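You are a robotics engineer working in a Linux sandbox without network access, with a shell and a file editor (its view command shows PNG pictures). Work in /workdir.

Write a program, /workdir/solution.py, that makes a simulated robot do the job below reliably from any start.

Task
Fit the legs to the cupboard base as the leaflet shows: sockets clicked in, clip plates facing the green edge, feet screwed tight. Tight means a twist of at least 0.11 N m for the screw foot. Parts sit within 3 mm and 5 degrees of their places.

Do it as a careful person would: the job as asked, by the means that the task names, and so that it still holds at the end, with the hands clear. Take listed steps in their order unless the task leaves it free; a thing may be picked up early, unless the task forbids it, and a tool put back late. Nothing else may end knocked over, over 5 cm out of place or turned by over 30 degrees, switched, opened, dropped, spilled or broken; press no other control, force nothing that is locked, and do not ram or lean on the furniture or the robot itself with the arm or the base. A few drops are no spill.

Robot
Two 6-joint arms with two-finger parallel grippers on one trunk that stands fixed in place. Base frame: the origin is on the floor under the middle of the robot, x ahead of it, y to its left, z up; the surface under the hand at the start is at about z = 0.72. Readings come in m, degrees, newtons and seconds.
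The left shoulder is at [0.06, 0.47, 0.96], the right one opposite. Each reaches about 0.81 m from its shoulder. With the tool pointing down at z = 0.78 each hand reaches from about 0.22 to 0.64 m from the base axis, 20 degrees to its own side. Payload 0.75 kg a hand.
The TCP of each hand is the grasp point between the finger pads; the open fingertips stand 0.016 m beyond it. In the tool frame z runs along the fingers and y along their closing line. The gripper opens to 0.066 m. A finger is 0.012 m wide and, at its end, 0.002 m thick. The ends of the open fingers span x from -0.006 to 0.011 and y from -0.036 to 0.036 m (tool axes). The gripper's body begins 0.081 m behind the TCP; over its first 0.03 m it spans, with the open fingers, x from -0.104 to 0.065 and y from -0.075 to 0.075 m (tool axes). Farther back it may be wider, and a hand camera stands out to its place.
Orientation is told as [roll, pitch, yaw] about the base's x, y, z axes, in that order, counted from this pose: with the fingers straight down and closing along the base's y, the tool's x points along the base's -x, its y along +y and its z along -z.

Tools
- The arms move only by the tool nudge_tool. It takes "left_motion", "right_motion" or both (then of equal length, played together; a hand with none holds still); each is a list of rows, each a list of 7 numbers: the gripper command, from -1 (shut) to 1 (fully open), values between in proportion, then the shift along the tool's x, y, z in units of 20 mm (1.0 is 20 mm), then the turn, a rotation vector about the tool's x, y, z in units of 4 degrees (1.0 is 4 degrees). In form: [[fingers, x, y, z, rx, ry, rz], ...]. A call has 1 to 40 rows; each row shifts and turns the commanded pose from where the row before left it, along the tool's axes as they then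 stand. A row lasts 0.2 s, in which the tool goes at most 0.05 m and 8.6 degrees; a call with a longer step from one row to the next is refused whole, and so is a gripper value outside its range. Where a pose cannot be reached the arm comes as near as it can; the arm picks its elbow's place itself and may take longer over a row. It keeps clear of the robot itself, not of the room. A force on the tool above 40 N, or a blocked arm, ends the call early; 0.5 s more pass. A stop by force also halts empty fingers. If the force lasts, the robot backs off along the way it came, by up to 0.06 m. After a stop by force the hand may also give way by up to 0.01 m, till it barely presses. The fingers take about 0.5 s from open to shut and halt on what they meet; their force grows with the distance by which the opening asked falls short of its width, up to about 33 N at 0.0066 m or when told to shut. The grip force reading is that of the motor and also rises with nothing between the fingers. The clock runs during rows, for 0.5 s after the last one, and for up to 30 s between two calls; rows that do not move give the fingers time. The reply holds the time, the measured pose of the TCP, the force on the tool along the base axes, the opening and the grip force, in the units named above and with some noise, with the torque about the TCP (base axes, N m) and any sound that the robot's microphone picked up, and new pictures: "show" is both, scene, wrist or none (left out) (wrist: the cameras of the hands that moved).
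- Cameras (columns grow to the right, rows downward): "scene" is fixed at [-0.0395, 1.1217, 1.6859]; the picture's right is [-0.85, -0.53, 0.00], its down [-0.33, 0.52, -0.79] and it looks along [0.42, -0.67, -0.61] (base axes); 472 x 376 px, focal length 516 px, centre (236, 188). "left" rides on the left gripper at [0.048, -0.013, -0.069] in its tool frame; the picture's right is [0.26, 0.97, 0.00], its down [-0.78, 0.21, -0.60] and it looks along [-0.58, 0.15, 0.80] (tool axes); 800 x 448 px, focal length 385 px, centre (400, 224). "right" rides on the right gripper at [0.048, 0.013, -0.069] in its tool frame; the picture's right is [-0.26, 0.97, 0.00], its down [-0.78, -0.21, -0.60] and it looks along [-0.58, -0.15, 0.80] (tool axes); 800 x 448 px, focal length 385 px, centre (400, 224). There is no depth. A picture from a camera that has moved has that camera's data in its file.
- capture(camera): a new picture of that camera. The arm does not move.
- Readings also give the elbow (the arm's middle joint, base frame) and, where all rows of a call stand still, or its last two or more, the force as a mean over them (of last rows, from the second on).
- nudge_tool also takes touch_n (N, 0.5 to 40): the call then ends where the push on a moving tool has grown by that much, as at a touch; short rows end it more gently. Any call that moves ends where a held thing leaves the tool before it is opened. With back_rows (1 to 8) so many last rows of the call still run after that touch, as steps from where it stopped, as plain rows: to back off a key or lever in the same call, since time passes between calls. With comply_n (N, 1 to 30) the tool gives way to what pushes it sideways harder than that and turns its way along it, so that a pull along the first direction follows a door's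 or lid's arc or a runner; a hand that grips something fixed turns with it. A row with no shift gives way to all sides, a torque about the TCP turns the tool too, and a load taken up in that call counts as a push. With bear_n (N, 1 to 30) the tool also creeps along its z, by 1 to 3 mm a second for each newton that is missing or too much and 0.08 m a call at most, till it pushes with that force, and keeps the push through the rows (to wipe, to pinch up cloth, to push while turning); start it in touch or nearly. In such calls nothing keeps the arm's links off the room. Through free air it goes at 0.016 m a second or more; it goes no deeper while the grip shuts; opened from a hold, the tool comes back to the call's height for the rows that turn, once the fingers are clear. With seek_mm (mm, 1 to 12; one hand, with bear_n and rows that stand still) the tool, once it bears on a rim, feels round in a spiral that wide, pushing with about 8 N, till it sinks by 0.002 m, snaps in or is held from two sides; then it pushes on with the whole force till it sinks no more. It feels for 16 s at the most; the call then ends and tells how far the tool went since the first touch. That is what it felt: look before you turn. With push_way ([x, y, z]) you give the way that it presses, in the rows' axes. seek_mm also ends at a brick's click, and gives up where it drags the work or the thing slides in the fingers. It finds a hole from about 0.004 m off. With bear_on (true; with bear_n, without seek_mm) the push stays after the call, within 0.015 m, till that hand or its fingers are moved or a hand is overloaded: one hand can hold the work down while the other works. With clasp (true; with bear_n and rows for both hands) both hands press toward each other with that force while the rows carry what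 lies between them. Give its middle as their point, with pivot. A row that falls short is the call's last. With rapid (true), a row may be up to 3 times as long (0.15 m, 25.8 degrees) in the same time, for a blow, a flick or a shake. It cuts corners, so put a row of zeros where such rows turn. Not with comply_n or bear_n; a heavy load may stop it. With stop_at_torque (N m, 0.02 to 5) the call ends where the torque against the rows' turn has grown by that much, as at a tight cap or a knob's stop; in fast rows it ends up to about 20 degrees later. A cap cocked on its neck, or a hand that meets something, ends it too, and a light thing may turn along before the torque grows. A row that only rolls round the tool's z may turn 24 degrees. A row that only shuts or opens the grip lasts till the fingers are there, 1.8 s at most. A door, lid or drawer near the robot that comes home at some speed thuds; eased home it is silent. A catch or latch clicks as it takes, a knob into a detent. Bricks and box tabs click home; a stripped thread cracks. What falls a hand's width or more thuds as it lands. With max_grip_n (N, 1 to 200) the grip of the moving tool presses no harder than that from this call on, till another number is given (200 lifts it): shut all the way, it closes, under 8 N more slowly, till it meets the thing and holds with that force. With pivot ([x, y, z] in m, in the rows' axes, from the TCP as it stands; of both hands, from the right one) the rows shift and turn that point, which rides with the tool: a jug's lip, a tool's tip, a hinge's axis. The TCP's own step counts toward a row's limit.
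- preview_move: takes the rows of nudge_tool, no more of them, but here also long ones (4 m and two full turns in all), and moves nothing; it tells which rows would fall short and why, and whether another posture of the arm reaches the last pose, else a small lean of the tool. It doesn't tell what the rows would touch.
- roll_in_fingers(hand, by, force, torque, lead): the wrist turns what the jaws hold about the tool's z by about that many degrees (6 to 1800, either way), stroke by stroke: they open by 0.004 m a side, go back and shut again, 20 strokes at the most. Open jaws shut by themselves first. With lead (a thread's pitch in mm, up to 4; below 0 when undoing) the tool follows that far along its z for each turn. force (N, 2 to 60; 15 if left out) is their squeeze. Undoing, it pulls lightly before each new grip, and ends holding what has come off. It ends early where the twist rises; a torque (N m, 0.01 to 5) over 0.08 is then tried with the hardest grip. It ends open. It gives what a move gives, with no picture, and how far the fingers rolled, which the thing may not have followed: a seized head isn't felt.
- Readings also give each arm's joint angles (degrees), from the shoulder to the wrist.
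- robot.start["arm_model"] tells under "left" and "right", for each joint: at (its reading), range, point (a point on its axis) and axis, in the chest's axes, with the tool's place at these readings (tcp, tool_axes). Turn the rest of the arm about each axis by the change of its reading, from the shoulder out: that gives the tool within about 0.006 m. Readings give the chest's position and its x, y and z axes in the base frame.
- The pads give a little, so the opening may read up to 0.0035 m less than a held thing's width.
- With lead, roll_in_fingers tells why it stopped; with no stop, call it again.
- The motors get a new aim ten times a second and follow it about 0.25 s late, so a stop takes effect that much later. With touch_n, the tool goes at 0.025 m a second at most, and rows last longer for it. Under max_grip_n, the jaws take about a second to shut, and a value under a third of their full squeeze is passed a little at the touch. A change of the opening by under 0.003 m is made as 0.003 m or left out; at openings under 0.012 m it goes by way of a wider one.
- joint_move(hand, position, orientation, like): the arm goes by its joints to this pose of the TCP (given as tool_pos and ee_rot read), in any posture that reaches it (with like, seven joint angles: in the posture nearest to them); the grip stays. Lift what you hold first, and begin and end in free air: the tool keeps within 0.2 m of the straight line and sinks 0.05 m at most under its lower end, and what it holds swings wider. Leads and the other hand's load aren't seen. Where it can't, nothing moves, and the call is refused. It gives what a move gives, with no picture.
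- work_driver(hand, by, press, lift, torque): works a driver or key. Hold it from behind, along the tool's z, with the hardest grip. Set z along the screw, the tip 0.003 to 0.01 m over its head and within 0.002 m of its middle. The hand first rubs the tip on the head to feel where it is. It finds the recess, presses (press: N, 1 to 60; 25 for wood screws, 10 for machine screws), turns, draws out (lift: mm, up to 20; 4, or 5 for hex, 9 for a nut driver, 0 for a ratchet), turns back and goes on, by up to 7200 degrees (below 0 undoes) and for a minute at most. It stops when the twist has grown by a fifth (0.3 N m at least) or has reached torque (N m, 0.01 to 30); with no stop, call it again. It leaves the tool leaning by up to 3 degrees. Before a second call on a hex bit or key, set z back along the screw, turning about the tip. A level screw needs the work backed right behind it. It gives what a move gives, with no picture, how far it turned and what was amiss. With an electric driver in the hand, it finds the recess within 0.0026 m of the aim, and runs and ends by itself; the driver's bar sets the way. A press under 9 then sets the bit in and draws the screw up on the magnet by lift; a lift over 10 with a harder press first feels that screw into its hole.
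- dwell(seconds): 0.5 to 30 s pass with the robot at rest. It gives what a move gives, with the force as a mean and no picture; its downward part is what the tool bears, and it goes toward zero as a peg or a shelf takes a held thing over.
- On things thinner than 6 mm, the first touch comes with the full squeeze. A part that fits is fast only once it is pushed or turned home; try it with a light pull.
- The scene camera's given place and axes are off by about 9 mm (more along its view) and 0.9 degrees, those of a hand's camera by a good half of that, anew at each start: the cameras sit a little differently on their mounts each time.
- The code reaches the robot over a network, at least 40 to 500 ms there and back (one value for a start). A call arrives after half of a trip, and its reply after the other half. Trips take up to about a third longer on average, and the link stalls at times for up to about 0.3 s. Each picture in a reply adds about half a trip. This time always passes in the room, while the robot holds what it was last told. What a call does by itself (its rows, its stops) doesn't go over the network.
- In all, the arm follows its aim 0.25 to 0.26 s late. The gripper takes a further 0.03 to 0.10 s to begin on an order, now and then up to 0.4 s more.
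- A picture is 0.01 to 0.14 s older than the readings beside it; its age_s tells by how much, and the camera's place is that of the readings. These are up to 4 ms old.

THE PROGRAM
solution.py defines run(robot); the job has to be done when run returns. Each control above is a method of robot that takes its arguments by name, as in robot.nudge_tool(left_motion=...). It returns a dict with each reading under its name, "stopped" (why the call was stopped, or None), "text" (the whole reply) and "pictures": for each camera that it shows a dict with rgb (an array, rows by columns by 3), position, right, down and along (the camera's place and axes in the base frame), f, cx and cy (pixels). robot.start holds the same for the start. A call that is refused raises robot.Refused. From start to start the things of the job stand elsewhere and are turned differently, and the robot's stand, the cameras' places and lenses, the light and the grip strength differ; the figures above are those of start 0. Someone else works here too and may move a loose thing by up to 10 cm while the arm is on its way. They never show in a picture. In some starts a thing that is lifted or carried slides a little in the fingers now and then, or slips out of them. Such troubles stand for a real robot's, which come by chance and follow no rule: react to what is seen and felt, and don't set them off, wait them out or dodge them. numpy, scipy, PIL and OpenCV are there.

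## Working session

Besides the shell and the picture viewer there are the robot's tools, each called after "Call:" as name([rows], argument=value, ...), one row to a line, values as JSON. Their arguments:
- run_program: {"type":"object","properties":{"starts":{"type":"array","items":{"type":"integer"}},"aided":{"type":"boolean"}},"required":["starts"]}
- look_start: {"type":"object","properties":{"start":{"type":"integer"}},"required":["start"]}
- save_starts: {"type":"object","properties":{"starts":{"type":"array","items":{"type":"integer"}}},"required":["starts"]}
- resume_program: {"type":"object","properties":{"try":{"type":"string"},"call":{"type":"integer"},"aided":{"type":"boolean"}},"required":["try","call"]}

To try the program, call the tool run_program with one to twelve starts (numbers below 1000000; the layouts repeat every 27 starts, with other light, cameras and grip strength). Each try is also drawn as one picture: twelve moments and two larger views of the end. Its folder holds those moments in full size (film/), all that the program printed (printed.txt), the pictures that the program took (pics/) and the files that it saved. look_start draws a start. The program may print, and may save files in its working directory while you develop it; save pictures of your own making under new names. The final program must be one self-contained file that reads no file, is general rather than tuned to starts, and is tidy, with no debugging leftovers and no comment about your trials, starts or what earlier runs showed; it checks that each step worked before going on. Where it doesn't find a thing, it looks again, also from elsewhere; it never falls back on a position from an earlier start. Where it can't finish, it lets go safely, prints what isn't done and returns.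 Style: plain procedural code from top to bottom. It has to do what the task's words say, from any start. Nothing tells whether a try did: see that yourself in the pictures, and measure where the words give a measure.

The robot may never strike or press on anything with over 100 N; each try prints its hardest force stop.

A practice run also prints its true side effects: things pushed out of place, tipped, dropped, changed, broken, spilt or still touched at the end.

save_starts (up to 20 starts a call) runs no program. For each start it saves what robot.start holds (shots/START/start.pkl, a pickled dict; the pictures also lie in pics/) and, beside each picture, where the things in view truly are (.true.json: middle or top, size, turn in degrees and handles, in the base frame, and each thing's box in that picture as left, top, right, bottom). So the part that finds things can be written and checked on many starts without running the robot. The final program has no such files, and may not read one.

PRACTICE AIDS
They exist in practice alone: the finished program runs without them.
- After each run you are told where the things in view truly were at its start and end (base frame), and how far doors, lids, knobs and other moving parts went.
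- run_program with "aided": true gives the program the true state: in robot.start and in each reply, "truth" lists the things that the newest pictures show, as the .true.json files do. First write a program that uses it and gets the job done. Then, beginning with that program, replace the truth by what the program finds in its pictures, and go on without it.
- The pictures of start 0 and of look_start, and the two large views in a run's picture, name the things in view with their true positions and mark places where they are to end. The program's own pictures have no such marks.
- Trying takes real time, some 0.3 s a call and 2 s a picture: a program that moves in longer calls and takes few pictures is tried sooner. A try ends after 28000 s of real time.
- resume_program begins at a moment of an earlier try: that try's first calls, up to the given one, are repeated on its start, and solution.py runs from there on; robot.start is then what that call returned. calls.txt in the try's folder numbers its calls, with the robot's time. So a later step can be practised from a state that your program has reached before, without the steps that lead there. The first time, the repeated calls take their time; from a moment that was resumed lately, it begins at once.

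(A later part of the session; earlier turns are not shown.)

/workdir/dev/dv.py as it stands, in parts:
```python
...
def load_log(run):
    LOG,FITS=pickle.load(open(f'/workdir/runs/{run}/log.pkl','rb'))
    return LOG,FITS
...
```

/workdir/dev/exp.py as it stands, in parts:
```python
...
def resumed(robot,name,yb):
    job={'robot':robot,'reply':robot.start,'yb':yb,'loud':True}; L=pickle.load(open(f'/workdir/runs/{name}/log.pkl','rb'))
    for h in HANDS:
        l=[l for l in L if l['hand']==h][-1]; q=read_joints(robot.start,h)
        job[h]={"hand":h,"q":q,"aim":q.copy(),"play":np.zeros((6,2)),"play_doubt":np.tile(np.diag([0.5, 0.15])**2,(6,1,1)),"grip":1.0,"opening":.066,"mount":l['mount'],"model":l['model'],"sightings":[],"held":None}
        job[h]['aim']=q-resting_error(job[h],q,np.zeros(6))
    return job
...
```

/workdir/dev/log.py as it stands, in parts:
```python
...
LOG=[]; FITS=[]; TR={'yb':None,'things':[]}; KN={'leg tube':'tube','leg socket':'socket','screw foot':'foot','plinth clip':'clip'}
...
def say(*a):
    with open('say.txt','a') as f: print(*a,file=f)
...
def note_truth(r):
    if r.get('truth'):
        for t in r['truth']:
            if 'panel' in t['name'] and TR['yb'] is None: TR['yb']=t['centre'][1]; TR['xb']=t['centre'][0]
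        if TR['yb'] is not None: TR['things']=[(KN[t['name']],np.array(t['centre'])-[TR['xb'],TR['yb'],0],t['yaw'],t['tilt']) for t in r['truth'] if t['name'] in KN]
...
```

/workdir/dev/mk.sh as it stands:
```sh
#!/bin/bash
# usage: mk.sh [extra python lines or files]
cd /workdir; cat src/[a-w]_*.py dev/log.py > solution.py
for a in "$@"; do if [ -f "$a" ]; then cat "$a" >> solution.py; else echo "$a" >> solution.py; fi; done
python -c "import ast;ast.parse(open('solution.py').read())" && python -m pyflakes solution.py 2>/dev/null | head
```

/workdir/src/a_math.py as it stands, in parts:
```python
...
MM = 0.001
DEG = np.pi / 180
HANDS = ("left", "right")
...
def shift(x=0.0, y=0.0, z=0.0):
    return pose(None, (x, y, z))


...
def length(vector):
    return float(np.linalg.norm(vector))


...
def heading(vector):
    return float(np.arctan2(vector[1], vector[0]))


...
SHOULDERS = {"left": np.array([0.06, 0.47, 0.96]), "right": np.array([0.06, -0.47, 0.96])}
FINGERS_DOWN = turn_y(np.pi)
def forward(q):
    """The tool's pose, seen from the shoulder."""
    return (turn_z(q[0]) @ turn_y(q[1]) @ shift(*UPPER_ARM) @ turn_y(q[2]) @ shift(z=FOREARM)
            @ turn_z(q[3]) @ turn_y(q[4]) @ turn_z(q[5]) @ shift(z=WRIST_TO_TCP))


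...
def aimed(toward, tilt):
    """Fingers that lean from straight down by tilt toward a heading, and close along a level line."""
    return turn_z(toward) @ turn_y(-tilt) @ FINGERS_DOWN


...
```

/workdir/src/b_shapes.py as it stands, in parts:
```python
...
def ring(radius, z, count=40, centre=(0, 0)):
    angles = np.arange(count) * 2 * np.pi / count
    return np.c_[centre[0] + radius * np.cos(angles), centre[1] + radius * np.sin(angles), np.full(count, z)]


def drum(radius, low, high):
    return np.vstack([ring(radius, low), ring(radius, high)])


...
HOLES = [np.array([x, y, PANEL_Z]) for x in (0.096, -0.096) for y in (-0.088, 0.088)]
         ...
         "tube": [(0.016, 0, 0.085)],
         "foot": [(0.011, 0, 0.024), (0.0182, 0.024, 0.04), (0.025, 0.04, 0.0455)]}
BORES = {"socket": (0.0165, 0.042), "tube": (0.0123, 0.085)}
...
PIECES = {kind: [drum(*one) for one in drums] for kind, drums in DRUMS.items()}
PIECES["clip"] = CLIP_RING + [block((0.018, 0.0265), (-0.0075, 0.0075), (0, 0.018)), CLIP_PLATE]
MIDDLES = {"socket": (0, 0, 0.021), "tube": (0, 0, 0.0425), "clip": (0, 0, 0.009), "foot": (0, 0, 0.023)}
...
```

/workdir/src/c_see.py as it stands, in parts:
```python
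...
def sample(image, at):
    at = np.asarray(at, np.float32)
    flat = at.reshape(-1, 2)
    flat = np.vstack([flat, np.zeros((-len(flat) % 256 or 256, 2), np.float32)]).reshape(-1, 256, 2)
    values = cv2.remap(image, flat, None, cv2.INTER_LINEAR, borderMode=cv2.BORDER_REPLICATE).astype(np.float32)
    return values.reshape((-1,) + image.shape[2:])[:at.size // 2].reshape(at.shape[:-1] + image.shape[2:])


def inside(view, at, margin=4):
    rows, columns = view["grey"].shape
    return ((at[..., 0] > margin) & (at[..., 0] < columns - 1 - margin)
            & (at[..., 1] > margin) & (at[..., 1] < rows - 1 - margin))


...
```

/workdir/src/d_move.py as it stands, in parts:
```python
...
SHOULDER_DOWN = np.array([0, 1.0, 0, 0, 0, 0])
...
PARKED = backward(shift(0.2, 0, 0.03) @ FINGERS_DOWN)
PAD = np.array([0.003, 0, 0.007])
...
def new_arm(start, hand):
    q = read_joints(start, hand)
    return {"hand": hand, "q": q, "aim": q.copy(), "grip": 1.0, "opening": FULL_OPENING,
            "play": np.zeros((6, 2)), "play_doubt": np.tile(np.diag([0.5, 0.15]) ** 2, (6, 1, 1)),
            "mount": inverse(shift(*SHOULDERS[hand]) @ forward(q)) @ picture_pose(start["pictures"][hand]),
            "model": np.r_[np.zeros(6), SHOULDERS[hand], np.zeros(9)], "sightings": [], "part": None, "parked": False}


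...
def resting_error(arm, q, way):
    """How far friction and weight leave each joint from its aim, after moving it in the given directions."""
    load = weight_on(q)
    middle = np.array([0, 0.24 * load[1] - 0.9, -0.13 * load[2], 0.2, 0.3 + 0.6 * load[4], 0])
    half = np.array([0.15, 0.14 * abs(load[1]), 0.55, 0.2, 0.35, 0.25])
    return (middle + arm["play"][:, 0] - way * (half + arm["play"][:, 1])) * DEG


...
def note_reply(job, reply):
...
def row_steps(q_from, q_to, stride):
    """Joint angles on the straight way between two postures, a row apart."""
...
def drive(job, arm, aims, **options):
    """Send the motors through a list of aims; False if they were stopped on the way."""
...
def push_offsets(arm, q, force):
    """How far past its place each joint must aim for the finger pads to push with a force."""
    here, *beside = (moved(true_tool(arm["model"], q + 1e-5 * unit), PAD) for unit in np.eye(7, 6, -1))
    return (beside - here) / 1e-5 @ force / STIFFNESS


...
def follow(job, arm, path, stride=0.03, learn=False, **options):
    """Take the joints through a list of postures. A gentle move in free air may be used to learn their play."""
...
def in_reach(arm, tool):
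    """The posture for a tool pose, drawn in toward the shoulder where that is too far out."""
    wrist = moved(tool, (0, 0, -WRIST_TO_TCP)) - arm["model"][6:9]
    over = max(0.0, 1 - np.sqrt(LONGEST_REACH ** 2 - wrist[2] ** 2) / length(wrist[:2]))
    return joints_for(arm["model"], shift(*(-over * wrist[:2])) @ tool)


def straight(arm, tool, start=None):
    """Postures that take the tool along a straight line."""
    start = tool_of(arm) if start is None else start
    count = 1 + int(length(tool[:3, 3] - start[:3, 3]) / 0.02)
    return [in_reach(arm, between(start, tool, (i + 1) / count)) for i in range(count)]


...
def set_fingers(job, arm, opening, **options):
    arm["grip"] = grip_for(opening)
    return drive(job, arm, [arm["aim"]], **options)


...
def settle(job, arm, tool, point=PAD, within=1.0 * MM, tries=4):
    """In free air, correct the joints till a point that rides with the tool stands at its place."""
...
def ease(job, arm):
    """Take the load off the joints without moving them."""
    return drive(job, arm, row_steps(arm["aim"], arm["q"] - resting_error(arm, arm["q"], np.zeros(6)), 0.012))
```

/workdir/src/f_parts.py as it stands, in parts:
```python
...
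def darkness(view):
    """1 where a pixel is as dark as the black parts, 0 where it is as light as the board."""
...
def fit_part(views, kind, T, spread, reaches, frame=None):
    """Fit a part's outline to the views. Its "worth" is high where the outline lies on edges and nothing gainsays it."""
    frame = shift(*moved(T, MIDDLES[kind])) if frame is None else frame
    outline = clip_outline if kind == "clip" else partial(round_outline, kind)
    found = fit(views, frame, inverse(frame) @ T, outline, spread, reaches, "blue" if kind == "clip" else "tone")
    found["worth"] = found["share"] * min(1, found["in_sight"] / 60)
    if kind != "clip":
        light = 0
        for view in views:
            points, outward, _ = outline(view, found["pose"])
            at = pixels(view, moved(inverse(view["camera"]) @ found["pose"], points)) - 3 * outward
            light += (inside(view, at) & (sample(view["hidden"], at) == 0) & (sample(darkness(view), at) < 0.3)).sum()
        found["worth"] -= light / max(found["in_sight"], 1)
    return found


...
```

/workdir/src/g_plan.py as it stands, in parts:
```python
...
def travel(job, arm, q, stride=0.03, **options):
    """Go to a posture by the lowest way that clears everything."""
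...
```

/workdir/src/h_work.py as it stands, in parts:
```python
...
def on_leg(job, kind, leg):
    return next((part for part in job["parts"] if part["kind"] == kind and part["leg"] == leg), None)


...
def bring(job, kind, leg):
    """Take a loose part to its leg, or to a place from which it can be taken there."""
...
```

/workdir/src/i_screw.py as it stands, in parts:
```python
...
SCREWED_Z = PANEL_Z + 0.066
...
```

```bash
cd /workdir && python - <<'E'
import re
p='src/b_shapes.py'; s=open(p).read()
s=s.replace('"foot": [(0.011, 0, 0.024), (0.0182, 0.024, 0.04), (0.025, 0.04, 0.0455)]}','"foot": [(0.0116, 0, 0.024), (0.0191, 0.024, 0.039), (0.025, 0.039, 0.046)]}')
s=s.replace('''PIECES["clip"] =''','''PIECES["foot"][0] = np.vstack([ring(0.0092, 0), drum(0.0116, 0.0024, 0.024)])
PIECES["foot"][2] = np.vstack([ring(0.0191, 0.0378), drum(0.025, 0.0391, 0.045), ring(0.024, 0.046)])
PIECES["clip"] =''')
open(p,'w').write(s)
p='src/f_parts.py'; s=open(p).read()
s=s.replace('''            light += (inside(view, at) & (sample(view["hidden"], at) == 0) & (sample(darkness(view), at) < 0.3)).sum()''','''            matt = (points[:, 2] < 0.044) | (kind != "foot")
            light += (matt & inside(view, at) & (sample(view["hidden"], at) == 0) & (sample(darkness(view), at) < 0.3)).sum()''')
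open(p,'w').write(s)
s=open('dev/log.py').read()
s=s.replace("DEV={}\n","""def resumed(robot,run,n,yb):
    job=pickle.load(open(f'/workdir/runs/{run}/state{n}.pkl','rb')); job['robot']=robot; job['reply']=robot.start; TR['yb']=yb; TR['xb']=.54
    note_reply(job,robot.start); note_truth(robot.start); return job
def tells(leg):
    say('   TRUE',*[f"{t[0]}{(t[1]*1e3).round().astype(int)} yaw {t[2]} tilt {t[3]};" for t in TR['things'] if length(t[1][:2]-HOLES[leg][:2])<.03])
DEV={}
""")
open('dev/log.py','w').write(s)
E
cat > dev/x1.py <<'E'
def main(robot):
    job=resumed(robot,'014_start2',262,.01); leg=3
    for _ in range(3):
        if on_leg(job,'foot',leg) is None: bring(job,'foot',leg)
    part=on_leg(job,'foot',leg); arm=job['left']; hole=HOLES[leg]; toward=heading(hole-arm['model'][6:9])
    arm['grip']=1.; rim=np.r_[hole[:2],part['pose'][2,3]+.041]
    def tool(a,z=0): return shift(*rim)@shift(z=z)@aimed(toward+a*DEG,0)@shift(*-PAD)
    travel(job,arm,in_reach(arm,tool(90,.03)),show='wrist'); tells(leg)
    def stroke(force,a0,a1,pieces=1):
        follow(job,arm,straight(arm,tool(a0)),stride=.008); settle(job,arm,tool(a0),within=1.2*MM,tries=2); set_fingers(job,arm,0)
        error=resting_error(arm,arm['q'],SHOULDER_DOWN); say('FORCE',force)
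        for b0,b1 in zip(np.linspace(a0,a1,pieces+1),np.linspace(a0,a1,pieces+1)[1:]):
            path=[in_reach(arm,tool(a)) for a in np.linspace(b0,b1,2+int(abs(b1-b0)/6.5))]
            aims=[q-error+push_offsets(arm,q,force) for q in path]
            drive(job,arm,row_steps(arm['aim'],aims[0],.02)+aims[1:],show='wrist'); say('   M',job['reply']['left_moment'],'dq',((arm['q']-arm['aim'])/DEG).round(2).tolist()); tells(leg)
        ease(job,arm); set_fingers(job,arm,.066); follow(job,arm,[in_reach(arm,tool(a)) for a in np.linspace(a1,a0,8)])
    for i in range(7):
        stroke((0,0,-7),90,-90); rim[2]=max(rim[2]-.0015,SCREWED_Z+.041)
    out=np.r_[np.cos(toward),np.sin(toward),0]
    stroke((0,0,-7),90,-90,2)
    stroke((0,0,-20),45,-45,3)
    stroke(out*4+(0,0,-7),45,-45,3)
    stroke(out*8+(0,0,-7),45,-45,3)
    pickle.dump({k:v for k,v in job.items() if k not in('robot','reply','bare')},open(f'state{len(LOG)}.pkl','wb'))
DEV['main']=main
E
dev/mk.sh dev/x1.py
```

```text
(no output)
```

Call:
resume_program(try="014_start2", call=262, aided=true)

```text
start 2: the program ran to its end; ended at 813 s after 112 calls; force stops 0; side effects: none; picture: runs/015_start2/film.png
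truly, at the start (base frame, m): leg tube middle [0.327, 0.117, 0.762], turned 94.0 degrees; leg tube middle [0.414, 0.304, 0.78], turned -165.0 degrees; leg tube middle [0.35, 0.019, 0.762], turned 124.0 degrees; leg tube middle [0.496, 0.357, 0.78], turned -62.0 degrees; plinth clip middle [0.345, -0.067, 0.733], turned -125.0 degrees; plinth clip middle [0.381, -0.255, 0.751], turned -143.0 degrees; leg socket middle [0.65, 0.215, 0.761], turned -90.0 degrees; leg socket middle [0.65, 0.3, 0.761], turned -90.0 degrees; leg socket middle [0.565, 0.215, 0.761], turned -90.0 degrees; leg socket middle [0.565, 0.3, 0.761], turned -90.0 degrees; screw foot middle [0.65, -0.195, 0.763], turned -90.0 degrees; screw foot middle [0.65, -0.28, 0.763], turned -90.0 degrees; screw foot middle [0.565, -0.195, 0.763], turned -90.0 degrees; screw foot middle [0.565, -0.28, 0.763], turned -90.0 degrees; cupboard base panel middle [0.54, 0.01, 0.747], turned -90.0 degrees; leg kit board middle [0.54, 0.01, 0.742], turned -90.0 degrees
truly, at the end (base frame, m): leg tube middle [0.636, -0.079, 0.803], turned 86.0 degrees; leg tube middle [0.444, 0.098, 0.804], turned -87.0 degrees; leg tube middle [0.636, 0.097, 0.804], turned -177.0 degrees; leg tube middle [0.444, -0.078, 0.804], turned -60.0 degrees; plinth clip middle [0.439, 0.099, 0.801], turned -97.0 degrees; plinth clip middle [0.438, -0.077, 0.801], turned -102.0 degrees; leg socket middle [0.636, 0.098, 0.767], turned -75.0 degrees; leg socket middle [0.444, -0.078, 0.767], turned -122.0 degrees; leg socket middle [0.444, 0.098, 0.767], turned -105.0 degrees; leg socket middle [0.636, -0.078, 0.767], turned -132.0 degrees; screw foot middle [0.444, 0.098, 0.845], turned 35.0 degrees; screw foot middle [0.65, -0.28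, 0.763], turned -90.0 degrees; screw foot middle [0.565, -0.195, 0.763], turned -90.0 degrees; screw foot middle [0.565, -0.28, 0.763], turned -90.0 degrees; cupboard base panel middle [0.54, 0.01, 0.747], turned -90.0 degrees; leg kit board middle [0.54, 0.01, 0.742], turned -90.0 degrees
```

```bash
cd /workdir && grep -E "see |FORCE|   M |TRUE [a-z]|PLAN|rror|crack|click" runs/015_start2/say.txt | sed -E 's/ +/ /g; s/socket\[[^;]*;//; s/tilt [0-9]+;/;/g' | cut -c1-200; cat runs/015_start2/printed.txt
```

```text
PLAN foot [-95.1 87.5] cpu 0.6 right cost 0.7 tilt 30 from [ 109.8 -205.2 762. ] relay None
 see sight_resting<take_hold<bring foot leg None ok worth 1.00 94/94 moved [ 0.7 0.1 -1.2 0.3 0.7 0.3] lean 0.2 TRUE [ 110 -205 763] tilt 0 yaw -90.0 err [ 0.6 -0.1 -2.2]
 see sight_held<hover_over<put_on_leg foot leg None ok worth 0.85 147/172 moved [-1.1 -0.8 1.3 -1.1 0.8 -0. ] lean 1.4 TRUE [-94 87 897] tilt 1 yaw -59.0 err [-0.2 -0.5 3. ]
 see sight_resting<let_go<put_on_leg foot leg 3 ok worth 0.97 102/105 moved [ 0.6 -0.1 1.8 0. 0.3 0.2] lean 0.5 TRUE [-95 88 854] tilt 0 yaw -59.0 err [-0.2 0.4 1.8]
 TRUE tube[-95 88 803] yaw -176.0 ; clip[-101 88 801] yaw -91.0 ;  foot[-95 88 854] yaw -59.0 ;
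FORCE (0, 0, -7)
 M [0.1, 0.0, 0.04] dq [0.04, -0.59, -2.01, 0.16, 0.78, -0.42]
 TRUE tube[-95 88 803] yaw 177.0 ; clip[-101 88 801] yaw -91.0 ;  foot[-95 88 852] yaw 121.0 ;
FORCE (0, 0, -7)
 M [0.03, 0.16, 0.09] dq [-0.17, -0.57, -2.33, 0.35, 1.03, -0.87]
 TRUE tube[-95 88 803] yaw 172.0 ; clip[-101 88 801] yaw -91.0 ;  foot[-95 87 851] yaw -59.0 ;
FORCE (0, 0, -7)
 M [0.09, -0.08, 0.02] dq [-0.28, -0.63, -2.11, 0.42, 0.7, -0.78]
 TRUE tube[-95 88 803] yaw 166.0 ; clip[-101 88 801] yaw -91.0 ;  foot[-95 87 850] yaw 122.0 ;
FORCE (0, 0, -7)
 M [-0.31, -0.4, 0.02] dq [-0.36, -0.22, -2.33, 0.48, 0.77, -0.88]
 TRUE tube[-96 88 803] yaw 158.0 ; clip[-101 89 801] yaw -91.0 ;  foot[-95 88 848] yaw -58.0 ;
FORCE (0, 0, -7)
 M [0.12, 0.21, 0.07] dq [-0.69, -0.64, -2.47, 0.58, 1.22, -1.25]
 TRUE tube[-96 88 803] yaw 152.0 ; clip[-102 89 801] yaw -92.0 ;  foot[-96 87 847] yaw 122.0 ;
FORCE (0, 0, -7)
 M [0.16, 0.16, 0.04] dq [-0.66, -1.06, -2.08, 0.39, 0.85, -1.03]
 TRUE tube[-95 88 803] yaw 146.0 ; clip[-102 88 801] yaw -92.0 ;  foot[-95 88 845] yaw -58.0 ;
FORCE (0, 0, -7)
 M [-0.04, -0.11, 0.11] dq [-0.9, -0.57, -2.34, 0.89, 0.87, -1.89]
 TRUE tube[-95 88 803] yaw -12.0 ; clip[-102 88 801] yaw -93.0 ;  foot[-95 88 845] yaw 123.0 ;
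FORCE (0, 0, -7)
 M [0.03, 0.23, 0.12] dq [-1.14, -1.17, -1.77, 0.37, 0.86, -1.87]
 TRUE tube[-95 87 803] yaw -102.0 ; clip[-102 88 801] yaw -93.0 ;  foot[-96 87 845] yaw 33.0 ;
 M [0.16, 0.29, 0.12] dq [-1.03, -0.77, -2.41, 0.53, 1.39, -1.92]
 TRUE tube[-96 87 803] yaw 176.0 ; clip[-102 88 801] yaw -94.0 ;  foot[-97 87 845] yaw -57.0 ;
FORCE (0, 0, -20)
 M [-0.03, 0.24, 0.13] dq [-1.1, -3.67, -1.97, 0.3, 0.29, -1.93]
 TRUE tube[-96 88 803] yaw 147.0 ; clip[-102 89 801] yaw -94.0 ;  foot[-97 88 845] yaw -86.0 ;
 M [-0.15, -0.06, 0.17] dq [-1.21, -3.67, -1.93, 0.5, 0.29, -2.05]
 TRUE tube[-96 88 803] yaw 119.0 ; clip[-102 88 801] yaw -95.0 ;  foot[-97 88 845] yaw -116.0 ;
 M [0.11, 0.2, 0.19] dq [-1.17, -3.48, -2.29, 0.63, 0.54, -2.13]
 TRUE tube[-96 88 803] yaw 91.0 ; clip[-102 89 801] yaw -95.0 ;  foot[-97 88 845] yaw -146.0 ;
FORCE [ 2.9 -2.8 -7. ]
 M [0.35, 0.25, 0.11] dq [-1.24, -0.77, -1.55, 0.67, 1.32, -1.89]
 TRUE tube[-95 88 803] yaw 62.0 ; clip[-102 88 801] yaw -96.0 ;  foot[-94 88 845] yaw -176.0 ;
 M [-0.02, 0.02, 0.1] dq [-1.24, -0.86, -1.36, 0.71, 0.98, -2.21]
 TRUE tube[-95 88 803] yaw 32.0 ; clip[-101 88 801] yaw -95.0 ;  foot[-94 87 845] yaw 155.0 ;
 M [0.02, 0.17, 0.15] dq [-1.27, -0.63, -1.79, 0.59, 1.12, -2.03]
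 TRUE tube[-95 87 803] yaw 2.0 ; clip[-101 88 801] yaw -96.0 ;  foot[-94 86 845] yaw 125.0 ;
FORCE [ 5.8 -5.5 -7. ]
 M [0.33, 0.24, 0.11] dq [-1.17, -0.99, -0.98, 0.84, 1.03, -1.79]
 TRUE tube[-94 88 803] yaw -28.0 ; clip[-101 89 801] yaw -96.0 ;  foot[-93 88 845] yaw 95.0 ;
 M [0.23, 0.22, 0.13] dq [-1.34, -0.77, -1.43, 0.7, 1.18, -1.84]
 TRUE tube[-94 87 804] yaw -58.0 ; clip[-101 88 801] yaw -97.0 ;  foot[-93 86 845] yaw 65.0 ;
 M [0.08, 0.37, 0.23] dq [-1.5, -0.65, -1.63, 0.29, 1.06, -2.43]
 TRUE tube[-95 86 804] yaw -87.0 ; clip[-101 88 801] yaw -98.0 ;  foot[-94 83 845] yaw 35.0 ;
```

```bash
cd /workdir/dev && python - <<'E'
from dv import *
LOG,FITS=load_log('015_start2')
for i,l in enumerate(LOG):
    if l['hand']=='left' and l['aim'] is not None: print(i+1,l['tag'][:22].ljust(22),l['n'],(l['q']/DEG).round(0),((l['q']-l['aim'])/DEG).round(2),l['left_moment'],l['left_grip_width'],l['ex'] or '')
E
ls ../runs/015_start2; tail -2 ../runs/015_start2/calls.txt
```

```text
1 travel<park<travel     21 [ -0. -28. 132.  -0.  77.  -0.] [-0.11  0.69 -0.26 -0.43 -0.48 -0.2 ] [0.02, -0.16, 0.03] 0.0598 
23 travel<main            19 [-44.  41.  57.   2.  84. -89.] [ 0.25  0.11 -1.66 -0.1   1.12  0.17] [0.11, 0.11, -0.01] 0.0658 
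24 stroke<main            4 [-44.  42.  60.   2.  79. -89.] [ 0.16  0.08 -1.56  0.2   1.15 -0.19] [0.13, 0.06, -0.02] 0.0658 
25 set_fingers<stroke<mai 1 [-44.  42.  60.   2.  79. -89.] [ 0.15  0.12 -1.48  0.1   0.94  0.02] [0.15, 0.0, 0.0] 0.0483 
26 stroke<main            29 [-45.  43.  60.   2.  79.  90.] [ 0.04 -0.59 -2.01  0.16  0.78 -0.42] [0.1, 0.0, 0.04] 0.0481 
27 ease<stroke<main       3 [-45.  43.  60.   2.  79.  90.] [ 0.04  1.01 -0.6   0.01  0.47  0.21] [0.03, 0.14, 0.0] 0.0481 
28 set_fingers<stroke<mai 1 [-45.  43.  60.   2.  79.  90.] [ 0.    1.05 -0.78  0.11  0.62  0.16] [-0.14, -0.11, -0.01] 0.066 
29 stroke<main            29 [-44.  42.  61.   2.  78. -89.] [-0.21  2.11 -0.64  0.09  0.12  0.21] [0.01, -0.01, -0.04] 0.066 
30 stroke<main            1 [-44.  42.  61.   2.  78. -90.] [-0.2  -0.06 -0.49  0.09  0.47 -0.39] [0.0, 0.08, 0.04] 0.066 
31 settle<stroke<main     1 [-44.  42.  60.   2.  78. -90.] [-0.21  2.72 -1.35  0.09  0.73 -0.45] [-0.07, -0.12, -0.01] 0.066 
32 settle<stroke<main     1 [-44.  42.  60.   2.  78. -90.] [-0.24  2.85 -1.55  0.15  0.88 -0.61] [-0.06, -0.08, 0.03] 0.066 
33 set_fingers<stroke<mai 1 [-44.  42.  60.   2.  78. -89.] [-0.23  2.75 -1.51  0.15  0.93 -0.3 ] [-0.09, -0.13, 0.01] 0.0481 
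34 stroke<main            30 [-45.  43.  60.   2.  78.  90.] [-0.17 -0.57 -2.33  0.35  1.03 -0.87] [0.03, 0.16, 0.09] 0.0481 
35 ease<stroke<main       3 [-45.  43.  60.   2.  79.  90.] [-0.1   1.18 -0.95 -0.    0.76 -0.01] [-0.07, -0.09, -0.04] 0.0481 
36 set_fingers<stroke<mai 1 [-45.  42.  60.   2.  79.  90.] [-0.11  1.18 -1.02 -0.    0.83 -0.02] [-0.11, -0.1, 0.0] 0.066 
37 stroke<main            30 [-44.  42.  61.   2.  78. -89.] [-0.37  2.37 -1.17  0.1   0.63  0.2 ] [0.13, 0.05, 0.03] 0.066 
38 stroke<main            1 [-44.  42.  61.   2.  78. -89.] [-0.41 -0.22 -0.67  0.22  0.67 -0.28] [0.12, 0.14, 0.0] 0.066 
39 settle<stroke<main     1 [-44.  42.  61.   2.  78. -89.] [-0.4   0.04 -0.62  0.21  0.51 -0.71] [0.07, 0.05, 0.01] 0.066 
40 settle<stroke<main     1 [-44.  42.  61.   2.  78. -89.] [-0.4   2.88 -1.52  0.18  0.65 -0.13] [-0.03, -0.11, 0.02] 0.066 
41 set_fingers<stroke<mai 1 [-44.  42.  61.   2.  78. -89.] [-0.35  2.71 -1.4   0.17  0.7  -0.17] [-0.01, 0.16, 0.0] 0.0481 
42 stroke<main            30 [-45.  43.  60.   2.  78.  90.] [-0.28 -0.63 -2.11  0.42  0.7  -0.78] [0.09, -0.08, 0.02] 0.0481 
43 ease<stroke<main       3 [-45.  42.  61.   3.  78.  90.] [-0.34  1.31 -0.91  0.26  0.61 -0.08] [0.08, 0.19, -0.01] 0.0481 
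44 set_fingers<stroke<mai 1 [-45.  42.  60.   3.  78.  90.] [-0.34  1.35 -1.02  0.26  0.78 -0.08] [-0.1, -0.1, -0.02] 0.066 
45 stroke<main            30 [-44.  42.  61.   2.  78. -89.] [-0.63  2.36 -1.    0.27  0.48 -0.07] [-0.05, -0.07, -0.05] 0.066 
46 stroke<main            1 [-44.  42.  61.   2.  78. -90.] [-0.59 -0.23 -0.35  0.28  0.41 -0.76] [0.16, 0.04, -0.02] 0.066 
47 settle<stroke<main     1 [-44.  42.  61.   2.  78. -90.] [-0.57  0.   -0.67  0.28  0.51 -0.75] [-0.07, -0.09, 0.01] 0.066 
48 settle<stroke<main     1 [-44.  42.  61.   2.  78. -89.] [-0.58  0.17 -1.14  0.24  0.46 -0.73] [0.07, -0.04, 0.01] 0.066 
49 set_fingers<stroke<mai 1 [-44.  42.  61.   2.  78. -89.] [-0.57  0.24 -1.21  0.24  0.56 -0.72] [-0.11, 0.02, 0.03] 0.0481 
50 stroke<main            29 [-45.  43.  60.   2.  78.  90.] [-0.36 -0.22 -2.33  0.48  0.77 -0.88] [-0.31, -0.4, 0.02] 0.0481 
51 ease<stroke<main       2 [-45.  43.  61.   3.  78.  90.] [-0.49  1.26 -0.9   0.32  0.53 -0.44] [-0.01, 0.09, 0.03] 0.0481 
52 set_fingers<stroke<mai 1 [-45.  43.  60.   3.  78.  90.] [-0.48  1.28 -0.99  0.32  0.7  -0.43] [-0.14, -0.07, -0.02] 0.066 
53 stroke<main            30 [-44.  42.  61.   2.  77. -89.] [-0.76  2.48 -1.28  0.34  0.61 -0.16] [0.07, 0.15, 0.0] 0.066 
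54 stroke<main            1 [-44.  42.  61.   2.  77. -90.] [-0.72  0.17 -0.86  0.34  0.69 -0.6 ] [-0.01, -0.04, 0.01] 0.066 
55 settle<stroke<main     1 [-44.  42.  61.   2.  77. -89.] [-0.72  2.92 -1.71  0.35  0.66 -0.42] [-0.09, -0.16, -0.02] 0.066 
56 settle<stroke<main     1 [-44.  42.  61.   2.  77. -90.] [-0.8   2.77 -1.64  0.4   0.8  -0.52] [0.06, -0.01, -0.02] 0.066 
57 set_fingers<stroke<mai 1 [-44.  42.  61.   2.  77. -90.] [-0.73  2.65 -1.5   0.4   0.68 -0.55] [-0.01, -0.06, 0.0] 0.0481 
58 stroke<main            30 [-45.  43.  60.   2.  78.  89.] [-0.69 -0.64 -2.47  0.58  1.22 -1.25] [0.12, 0.21, 0.07] 0.0481 
59 ease<stroke<main       3 [-45.  43.  60.   2.  78.  90.] [-0.62  1.43 -1.28  0.32  0.8  -0.39] [0.06, 0.03, -0.03] 0.0481 
60 set_fingers<stroke<mai 1 [-45.  43.  60.   2.  78.  90.] [-0.63  1.37 -1.16  0.32  0.65 -0.4 ] [-0.02, -0.01, -0.02] 0.066 
61 stroke<main            29 [-44.  42.  61.   2.  77. -89.] [-1.02  2.63 -1.47  0.36  0.8  -0.36] [0.1, 0.08, -0.03] 0.066 
62 stroke<main            1 [-44.  42.  62.   2.  77. -89.] [-0.95 -0.19 -1.    0.37  0.42 -0.69] [0.09, 0.15, 0.01] 0.066 
63 settle<stroke<main     1 [-44.  42.  62.   2.  77. -89.] [-0.98  0.13 -0.6   0.49  0.39 -0.98] [-0.1, -0.06, -0.04] 0.066 
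64 settle<stroke<main     1 [-44.  42.  61.   2.  77. -89.] [-1.06  2.55 -0.64  0.35  0.48 -1.1 ] [-0.12, -0.05, 0.05] 0.066 
65 set_fingers<stroke<mai 1 [-44.  42.  61.   2.  77. -89.] [-1.05  2.43 -0.66  0.35  0.52 -1.08] [0.23, 0.25, 0.05] 0.0481 
66 stroke<main            31 [-45.  42.  61.   2.  77.  90.] [-0.66 -1.06 -2.08  0.39  0.85 -1.03] [0.16, 0.16, 0.04] 0.0481 
67 ease<stroke<main       3 [-45.  42.  61.   2.  77.  90.] [-0.89  1.25 -1.04  0.33  0.59 -0.71] [-0.06, -0.03, -0.01] 0.0481 
68 set_fingers<stroke<mai 1 [-45.  42.  61.   2.  77.  90.] [-0.9   1.27 -1.08  0.33  0.62 -0.72] [-0.02, 0.0, -0.02] 0.066 
69 stroke<main            29 [-44.  42.  62.   2.  77. -89.] [-1.16  2.53 -1.31  0.48  0.8  -0.37] [-0.07, -0.07, -0.01] 0.066 
70 stroke<main            1 [-44.  42.  61.   2.  77. -89.] [-1.12  0.04 -0.77  0.47  0.82 -0.64] [0.0, -0.04, 0.03] 0.066 
71 set_fingers<stroke<mai 1 [-44.  43.  61.   2.  77. -89.] [-1.13  0.11 -0.84  0.47  0.82 -0.75] [0.15, 0.18, 0.01] 0.0481 
72 stroke<main            29 [-45.  43.  61.   3.  77.  89.] [-0.9  -0.57 -2.34  0.89  0.87 -1.89] [-0.04, -0.11, 0.11] 0.0481 
73 ease<stroke<main       3 [-45.  43.  61.   3.  77.  89.] [-0.98  1.38 -1.27  0.53  0.7  -0.54] [0.07, 0.15, 0.03] 0.0481 
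74 set_fingers<stroke<mai 1 [-45.  43.  61.   3.  77.  89.] [-1.    1.37 -1.29  0.53  0.73 -0.56] [-0.03, 0.01, -0.01] 0.066 
75 stroke<main            30 [-44.  42.  62.   2.  77. -89.] [-1.29  2.59 -1.34  0.48  0.58 -0.52] [0.13, 0.08, 0.0] 0.066 
76 stroke<main            1 [-44.  42.  62.   2.  77. -90.] [-1.24 -0.06 -0.48  0.47  0.73 -0.95] [0.14, 0.04, -0.03] 0.066 
77 settle<stroke<main     1 [-44.  43.  62.   2.  77. -90.] [-1.23  0.14 -0.65  0.47  0.7  -1.35] [0.07, 0.02, 0.04] 0.066 
78 settle<stroke<main     1 [-44.  42.  62.   2.  76. -89.] [-1.39  2.59 -0.71  0.63  0.26 -1.19] [-0.11, -0.1, -0.03] 0.066 
79 set_fingers<stroke<mai 1 [-44.  42.  62.   2.  77. -89.] [-1.36  2.45 -0.75  0.53  0.44 -1.03] [-0.16, -0.19, -0.02] 0.0481 
80 stroke<main            17 [-45.  43.  60.   2.  78.  -0.] [-1.14 -1.17 -1.77  0.37  0.86 -1.87] [0.03, 0.23, 0.12] 0.0481 
81 stroke<main            15 [-45.  43.  61.   2.  77.  89.] [-1.03 -0.77 -2.41  0.53  1.39 -1.92] [0.16, 0.29, 0.12] 0.0481 
82 ease<stroke<main       3 [-45.  43.  61.   2.  77.  89.] [-1.15  0.97 -0.68  0.59  0.48 -0.92] [-0.12, -0.07, 0.02] 0.0481 
83 set_fingers<stroke<mai 1 [-45.  43.  61.   2.  77.  89.] [-1.16  0.97 -0.74  0.58  0.54 -0.92] [-0.1, -0.07, 0.0] 0.066 
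84 stroke<main            29 [-44.  42.  62.   2.  77. -89.] [-1.49  2.5  -1.15  0.86  0.64 -0.94] [0.1, 0.11, -0.01] 0.066 
85 stroke<main            8 [-44.  43.  61.   2.  77. -45.] [-1.42  0.04 -0.52  0.65  0.46 -1.52] [0.12, 0.14, -0.02] 0.066 
86 settle<stroke<main     1 [-44.  43.  61.   2.  77. -44.] [-1.4   2.51 -0.61  0.65  0.47 -1.32] [0.02, -0.01, 0.0] 0.066 
87 set_fingers<stroke<mai 1 [-44.  43.  61.   2.  77. -44.] [-1.39  2.46 -0.76  0.65  0.67 -1.3 ] [-0.13, -0.16, -0.03] 0.0481 
88 stroke<main            9 [-44.  43.  61.   2.  77. -15.] [-1.1  -3.67 -1.97  0.3   0.29 -1.93] [-0.03, 0.24, 0.13] 0.0481 
89 stroke<main            6 [-45.  43.  61.   2.  77.  14.] [-1.21 -3.67 -1.93  0.5   0.29 -2.05] [-0.15, -0.06, 0.17] 0.0481 
90 stroke<main            6 [-45.  43.  61.   2.  77.  44.] [-1.17 -3.48 -2.29  0.63  0.54 -2.13] [0.11, 0.2, 0.19] 0.0481 
91 ease<stroke<main       5 [-45.  43.  61.   2.  77.  44.] [-1.29  1.26 -1.25  0.69  0.79 -1.14] [0.07, 0.04, -0.02] 0.0481 
92 set_fingers<stroke<mai 1 [-45.  43.  61.   2.  77.  44.] [-1.31  1.23 -1.22  0.76  0.72 -1.18] [0.08, 0.13, 0.02] 0.066 
93 stroke<main            15 [-45.  43.  61.   2.  77. -44.] [-1.65  2.38 -0.96  0.79  0.33 -0.93] [0.08, 0.1, 0.01] 0.066 
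94 stroke<main            1 [-44.  43.  61.   2.  77. -44.] [-1.51 -0.24 -0.16  0.71  0.19 -1.44] [0.09, 0.05, 0.01] 0.066 
95 settle<stroke<main     1 [-44.  43.  61.   2.  77. -44.] [-1.51 -0.2  -0.21  0.71  0.21 -1.44] [0.09, 0.02, 0.0] 0.066 
96 settle<stroke<main     1 [-44.  43.  61.   2.  77. -44.] [-1.6  -0.22 -0.09  0.78  0.12 -1.53] [0.0, -0.03, 0.0] 0.066 
97 set_fingers<stroke<mai 1 [-44.  43.  60.   2.  77. -44.] [-1.6   0.04 -0.66  0.78  0.56 -1.51] [0.04, 0.01, 0.03] 0.0478 
98 stroke<main            6 [-44.  44.  60.   2.  78. -15.] [-1.24 -0.77 -1.55  0.67  1.32 -1.89] [0.35, 0.25, 0.11] 0.0478 
99 stroke<main            6 [-45.  43.  60.   2.  77.  14.] [-1.24 -0.86 -1.36  0.71  0.98 -2.21] [-0.02, 0.02, 0.1] 0.0478 
100 stroke<main            6 [-45.  44.  60.   2.  77.  45.] [-1.27 -0.63 -1.79  0.59  1.12 -2.03] [0.02, 0.17, 0.15] 0.0478 
101 ease<stroke<main       2 [-45.  44.  60.   2.  77.  45.] [-1.3   1.2  -0.87  0.52  0.52 -1.09] [-0.1, -0.04, -0.01] 0.0478 
102 set_fingers<stroke<mai 1 [-45.  44.  60.   2.  77.  45.] [-1.3   1.19 -0.89  0.52  0.55 -1.09] [-0.07, -0.08, 0.0] 0.066 
103 stroke<main            15 [-44.  43.  61.   2.  77. -44.] [-1.6   2.48 -0.96  0.71  0.51 -0.87] [-0.06, -0.1, -0.01] 0.066 
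104 stroke<main            1 [-44.  43.  60.   2.  78. -44.] [-1.52  2.47 -1.03  0.63  0.89 -1.16] [0.09, 0.11, 0.0] 0.066 
105 settle<stroke<main     1 [-44.  43.  61.   2.  77. -44.] [-1.53  1.69 -1.37  0.67  0.63 -1.45] [-0.03, 0.07, 0.0] 0.066 
106 set_fingers<stroke<mai 1 [-44.  43.  61.   2.  77. -44.] [-1.5   1.7  -1.4   0.68  0.79 -1.41] [-0.05, -0.04, -0.04] 0.0478 
107 stroke<main            7 [-44.  43.  60.   2.  77. -15.] [-1.17 -0.99 -0.98  0.84  1.03 -1.79] [0.33, 0.24, 0.11] 0.0478 
108 stroke<main            6 [-45.  43.  60.   2.  77.  15.] [-1.34 -0.77 -1.43  0.7   1.18 -1.84] [0.23, 0.22, 0.13] 0.0478 
109 stroke<main            6 [-45.  43.  60.   2.  76.  44.] [-1.5  -0.65 -1.63  0.29  1.06 -2.43] [0.08, 0.37, 0.23] 0.0478 
110 ease<stroke<main       2 [-45.  43.  60.   2.  77.  44.] [-1.34  1.21 -0.94  0.59  0.68 -1.15] [0.1, 0.34, 0.03] 0.0478 
111 set_fingers<stroke<mai 1 [-45.  43.  60.   2.  77.  44.] [-1.36  1.15 -0.88  0.66  0.6  -1.19] [-0.13, -0.13, 0.01] 0.066 
112 stroke<main            15 [-44.  43.  61.   2.  77. -44.] [-1.61  2.64 -1.32  0.83  0.7  -0.72] [-0.02, 0.04, 0.02] 0.066 
calls.txt
film
film.png
log.pkl
pics
printed.txt
say.txt
solution.py
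state112.pkl
373 809.1 s nudge_tool
374 813.0 s nudge_tool
```

```bash
cd /workdir/dev && python - <<'E'
from dv import *
for run in ('014_start2','014_start0'):
  LOG,FITS=load_log(run)
  for h in HANDS:
    L=[(i+1,l) for i,l in enumerate(LOG) if l['hand']==h and l['aim'] is not None and l['tag'].startswith('travel')]
    print(run,h)
    for j in (0,5): print('  ',' '.join('%.1f'%((l['q']-l['aim'])[j]/DEG) for i,l in L))
E
```

```text
014_start2 left
   0.2 0.1 -0.2 0.1 0.0 0.2 -0.1 0.0 0.1 0.0 -0.2 0.2 -0.1 0.2 -0.1 0.1 -0.3 0.1 0.1 -0.3 -0.0 0.1 -0.2 0.1 -0.1 0.2 -0.2 0.3 -0.1 -0.1 0.2 -0.2 0.1 -0.2 0.2 -0.0 0.1
   0.4 -0.3 -0.3 0.1 -0.0 -0.2 -0.1 -0.1 0.2 -0.1 0.1 0.3 -0.2 -0.2 -0.5 -0.3 0.1 0.0 0.0 -0.2 -0.5 0.4 0.0 -0.1 -0.3 0.1 -0.1 -0.5 -0.1 0.5 0.2 0.1 -0.1 0.1 0.2 0.2 0.2
014_start2 right
   0.0 0.2 -0.0 0.2 -0.1 0.1 -0.1 -0.1 -0.8 -0.7 -0.2 -0.0 0.2 0.1 0.2 -0.0 -0.7 -0.1 0.1 -0.2 0.1 0.1 -1.0 -0.2 -0.0 -1.3 -0.5 -0.2 -0.7 -0.2 -0.3 0.1 -0.4 -0.3 -0.1 -0.7 -0.4 0.0 -0.4 -0.2 0.0 -0.5 -0.3 0.0 -0.4 -0.3 -0.0 -0.4 -0.3 -0.0 -0.4 -0.3 0.0 -0.4 -0.3 0.1 -0.4 -0.3 0.0 -0.5 -0.3 -0.0 -0.4 -0.2 -0.3
   0.7 0.0 0.2 0.2 0.3 0.1 -0.2 -0.4 -1.2 -0.4 -1.0 0.2 -0.0 0.5 0.1 0.2 -1.4 0.6 0.2 -0.2 0.4 -0.2 -1.3 0.4 -0.1 -1.8 -1.0 0.3 -1.1 -0.1 -0.4 0.7 -0.2 -0.4 0.8 -0.6 -0.5 1.4 -0.1 -0.4 0.8 -0.3 -0.4 0.6 -0.3 -0.6 0.2 -0.2 -0.6 0.0 0.0 -0.2 0.3 -0.2 -0.4 0.8 -0.4 -0.6 0.6 -0.1 -0.8 0.9 -0.1 -0.6 -0.6
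014_start0 left
   0.1 -0.2 -0.4 0.3 -0.1 0.4 -0.3 -0.1 0.4 -0.5 0.5 0.1 -0.3 0.3 0.0 0.0 -0.4 -0.3 0.2 -0.2 0.1 -0.0 0.5 -0.2 0.2 0.0 0.4 0.5 0.3 0.0 0.4 -0.1 0.5 -0.0 0.3 0.5 0.4 -0.2 0.3 0.1 0.5 -0.8 0.3 0.1 -0.0 0.4 -0.2 0.2 0.3 0.2 0.0 0.0 0.1 0.3 -0.3 0.8 0.3 0.7 -0.2 -0.2 -0.3 0.9 0.7 0.3 0.6 -0.0 0.4 -0.4 0.2 -0.1 -0.2 0.4 0.4 -0.2 0.1 0.4 -0.3 -0.0 0.4 -0.4 -0.1 0.6 0.1 0.1 0.3 0.4 -0.0 1.4 0.4 -0.2 0.5 0.2 0.6 0.0 0.6 0.3 0.9 -0.1 -0.0 -0.5 0.6 1.0 0.7 0.4 0.2 0.4 0.1 0.5 -0.2 0.5 0.1 0.3 0.6 -0.3
   0.2 -0.4 -0.5 0.2 -0.2 0.9 -0.4 -0.2 0.5 -0.4 0.6 -0.1 -0.4 -0.3 -0.3 -0.4 0.3 -0.4 -0.0 0.1 -0.1 0.4 0.2 0.1 -0.0 -0.1 0.0 1.4 0.2 0.3 0.2 -0.1 0.2 0.3 0.0 0.6 0.6 0.2 0.2 0.3 0.7 -0.0 0.1 0.5 0.3 0.7 0.2 -0.1 0.6 0.7 0.5 0.1 0.5 0.3 0.3 0.8 0.6 1.2 0.6 -0.2 0.3 0.9 0.8 0.5 0.3 0.6 1.4 -0.2 1.0 -0.0 -0.4 0.7 1.0 0.1 0.4 0.7 0.0 0.1 1.3 0.0 0.0 1.3 0.6 0.3 0.4 1.0 0.3 2.1 0.8 0.4 0.4 0.6 1.3 0.8 0.8 0.6 1.7 0.7 0.1 0.1 1.0 1.0 1.1 0.4 1.1 1.0 0.8 0.5 0.2 1.1 0.4 1.0 1.4 0.2
014_start0 right
   0.4 -0.1 -0.1 0.0 -0.1 0.1 -0.3 -0.1 -0.3 -0.6 -0.0 -0.2 0.3 -0.3 0.2 -0.2 -0.3 -0.2 0.0 0.2 -0.2 -0.1 0.1 -0.4 -0.1 0.0 0.2 0.2 0.4 -0.1 0.0 -0.1 0.1 0.1 -0.3 -0.2 -0.1 0.2 -0.0 0.5 -0.2 -0.0 -0.1 -0.3 -0.4 -0.0 -0.1 0.3 0.3 0.4 -0.1 -0.5 -0.2 0.1 -0.0 0.2 0.3 0.0 0.3 -0.1 -0.2 0.2 -0.0 -0.2 0.2 -0.3 0.2 0.0 -0.3 -0.0 -0.1 -0.1 -0.3 -0.0 -0.0 -0.4 -0.5 0.1 -0.1 0.1 -0.0 0.2 -0.3 -0.4 -0.1 -0.2 -0.3 -0.1 -0.1 -0.1 0.3 -0.0 -0.2
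   0.5 -0.0 -0.6 -0.1 -0.3 -0.1 -0.6 -0.6 -0.7 -0.6 -0.7 -0.3 0.2 -0.1 0.0 -0.3 -1.0 -0.3 0.0 0.1 -0.4 -0.2 -0.2 0.1 -0.7 0.3 -0.0 0.4 0.5 -0.0 -0.3 -0.6 0.4 0.6 -0.7 0.5 0.4 0.4 -0.3 0.1 0.1 -0.0 -0.2 -0.6 -0.1 -0.4 0.1 0.2 0.5 0.5 0.2 -0.8 -0.1 -0.3 0.0 0.8 0.1 0.5 0.0 -0.3 -0.8 0.5 -0.1 -1.4 0.2 -0.4 0.2 0.5 -0.7 0.2 0.1 -0.8 0.1 0.3 -0.2 -0.6 -0.2 -0.5 -0.4 0.0 0.4 0.2 -0.2 -0.9 -0.3 -0.6 -0.2 0.3 -0.1 0.1 0.1 -0.0 -0.7
```

```bash
cd /workdir && cat > dev/x2.py <<'E'
def main(robot):
    job={"robot": robot, "reply": robot.start, "parts": [], **{hand: new_arm(robot.start, hand) for hand in HANDS}}
    follow(job,job['right'],[PARKED]); arm=job['left']
    rim=np.array([.44,.1,.92]); toward=heading(rim-arm['model'][6:9])
    def tool(a,off): return shift(*rim)@aimed(toward+a*DEG,0)@shift(*-np.array(off))
    def probe(tag,home):
        out=[]
        for s in (1,-1):
            drive(job,arm,[home+s*2*DEG,home+s*2*DEG,home,home]); out.append((arm['q']-home)/DEG)
        say('PROBE',tag,np.mean(out,axis=0).round(2).tolist())
    for name,off,pairs in (('pure',(0,0,0),3),('3mm',(.003,0,.007),3),('10mm',(.01,0,.007),3)):
        qs=[in_reach(arm,tool(a,off)) for a in np.linspace(90,-90,29)]
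        drive(job,arm,row_steps(arm['aim'],qs[0],.03)); probe(name+' before',qs[0])
        for _ in range(pairs): drive(job,arm,qs[1:]); drive(job,arm,qs[::-1][1:])
        probe(name+' after',qs[0])
    T=shift(*SHOULDERS['left'])@forward(qs[0]); rot=Rotation.from_matrix((T@FINGERS_DOWN)[:3,:3]).as_euler('xyz',degrees=True)
    r=robot.joint_move(hand='left',position=T[:3,3].tolist(),orientation=rot.tolist(),like=job['reply']['left_joint angles']); note_reply(job,r); say(r['text'][:900])
    probe('after joint_move',qs[0])
    qs=[in_reach(arm,tool(a,(.003,0,.007))) for a in np.linspace(90,-90,29)]
    drive(job,arm,row_steps(arm['aim'],qs[0],.03))
    for _ in range(3): follow(job,arm,qs[1:]); follow(job,arm,qs[::-4][1:])
    drive(job,arm,qs[:1]); probe('after follow',qs[0])
    for _ in range(3): set_fingers(job,arm,0); set_fingers(job,arm,.066)
    probe('after fingers',qs[0])
DEV['main']=main
E
dev/mk.sh dev/x2.py
```

```text
(no output)
```

Call:
run_program(starts=[2])

```text
start 2: the program ran to its end; ended at 205 s after 55 calls; force stops 0; side effects: none; picture: runs/016_start2/film.png
truly, at the start (base frame, m): leg tube middle [0.327, 0.117, 0.762], turned 94.0 degrees; leg tube middle [0.414, 0.304, 0.78], turned -165.0 degrees; leg tube middle [0.35, 0.019, 0.762], turned 124.0 degrees; leg tube middle [0.496, 0.357, 0.78], turned -62.0 degrees; plinth clip middle [0.345, -0.067, 0.733], turned -125.0 degrees; plinth clip middle [0.381, -0.255, 0.751], turned -143.0 degrees; leg socket middle [0.65, 0.215, 0.761], turned -90.0 degrees; leg socket middle [0.65, 0.3, 0.761], turned -90.0 degrees; leg socket middle [0.565, 0.215, 0.761], turned -90.0 degrees; leg socket middle [0.565, 0.3, 0.761], turned -90.0 degrees; screw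 foot middle [0.65, -0.195, 0.763], turned -90.0 degrees; screw foot middle [0.65, -0.28, 0.763], turned -90.0 degrees; screw foot middle [0.565, -0.195, 0.763], turned -90.0 degrees; screw foot middle [0.565, -0.28, 0.763], turned -90.0 degrees; cupboard base panel middle [0.54, 0.01, 0.747], turned -90.0 degrees; leg kit board middle [0.54, 0.01, 0.742], turned -90.0 degrees
truly, at the end (base frame, m): leg tube middle [0.327, 0.117, 0.762], turned 94.0 degrees; leg tube middle [0.414, 0.304, 0.78], turned -165.0 degrees; leg tube middle [0.35, 0.019, 0.762], turned 124.0 degrees; leg tube middle [0.496, 0.357, 0.78], turned -62.0 degrees; plinth clip middle [0.345, -0.067, 0.733], turned -125.0 degrees; plinth clip middle [0.381, -0.255, 0.751], turned -143.0 degrees; leg socket middle [0.65, 0.215, 0.761], turned -90.0 degrees; leg socket middle [0.65, 0.3, 0.761], turned -90.0 degrees; leg socket middle [0.565, 0.215, 0.761], turned -90.0 degrees; leg socket middle [0.565, 0.3, 0.761], turned -90.0 degrees; screw foot middle [0.65, -0.195, 0.763], turned -90.0 degrees; screw foot middle [0.65, -0.28, 0.763], turned -90.0 degrees; screw foot middle [0.565, -0.195, 0.763], turned -90.0 degrees; screw foot middle [0.565, -0.28, 0.763], turned -90.0 degrees; cupboard base panel middle [0.54, 0.01, 0.747], turned -90.0 degrees; leg kit board middle [0.54, 0.01, 0.742], turned -90.0 degrees
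```

```bash
cd /workdir; cat runs/016_start2/printed.txt; grep -v "^#" runs/016_start2/say.txt | cut -c1-200
```

```text
PROBE pure before [-0.0, 0.7, -0.4, 0.01, 0.4, 0.06]
PROBE pure after [-0.01, 0.87, 0.02, -0.05, 0.01, -0.04]
PROBE 3mm before [0.03, 0.55, 0.29, 0.06, -0.19, -0.06]
PROBE 3mm after [0.06, 1.23, -1.39, 0.01, 0.76, -0.03]
PROBE 10mm before [-0.01, 1.25, -0.75, 0.07, 0.25, -0.01]
PROBE 10mm after [0.06, 0.33, 0.9, 0.22, -0.23, -0.0]
t: 144.4
left_tool_pos: [0.4466, 0.1095, 0.9212]
left_ee_rot: [0.5, 0.0, 45.8]
left_wrist_force: [-6.8, 5.1, -1.7]
left_moment: [-0.1, -0.1, 0.0]
left_grip_width: 0.066
left_grip_force: 0.2
left_joint angles: [43.0, 38.4, 0.0, 58.8, 0.0, 83.4, 88.8]
left_elbow: [0.23, 0.3109, 1.1579]
right_tool_pos: [0.2564, -0.4709, 0.983]
right_ee_rot: [0.9, 0.5, -0.1]
right_wrist_force: [0.3, 1.3, -0.4]
right_moment: [0.01, 0.02, 0.02]
right_grip_width: 0.066
right_grip_force: 0.0
right_joint angles: [-1.1, -29.1, 0.0, 132.3, 0.9, 77.4, -1.3]
right_elbow: [-0.034, -0.4681, 1.251]
chest position: [0.0001, -0.0, 0.9598]
chest axes: [[1.0, 0.0, 0.0], [0.0, 1.0, 0.0], [0.0, 0.0, 1.0]]
PROBE after joint_move [-0.03, 1.28, 0.93, 0.09, -0.32, -0.08]
PROBE after follow [0.01, 1.54, 0.08, 0.12, 0.02, 0.21]
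PROBE after fingers [0.07, 1.75, -0.02, -0.03, 0.17, 0.19]
```

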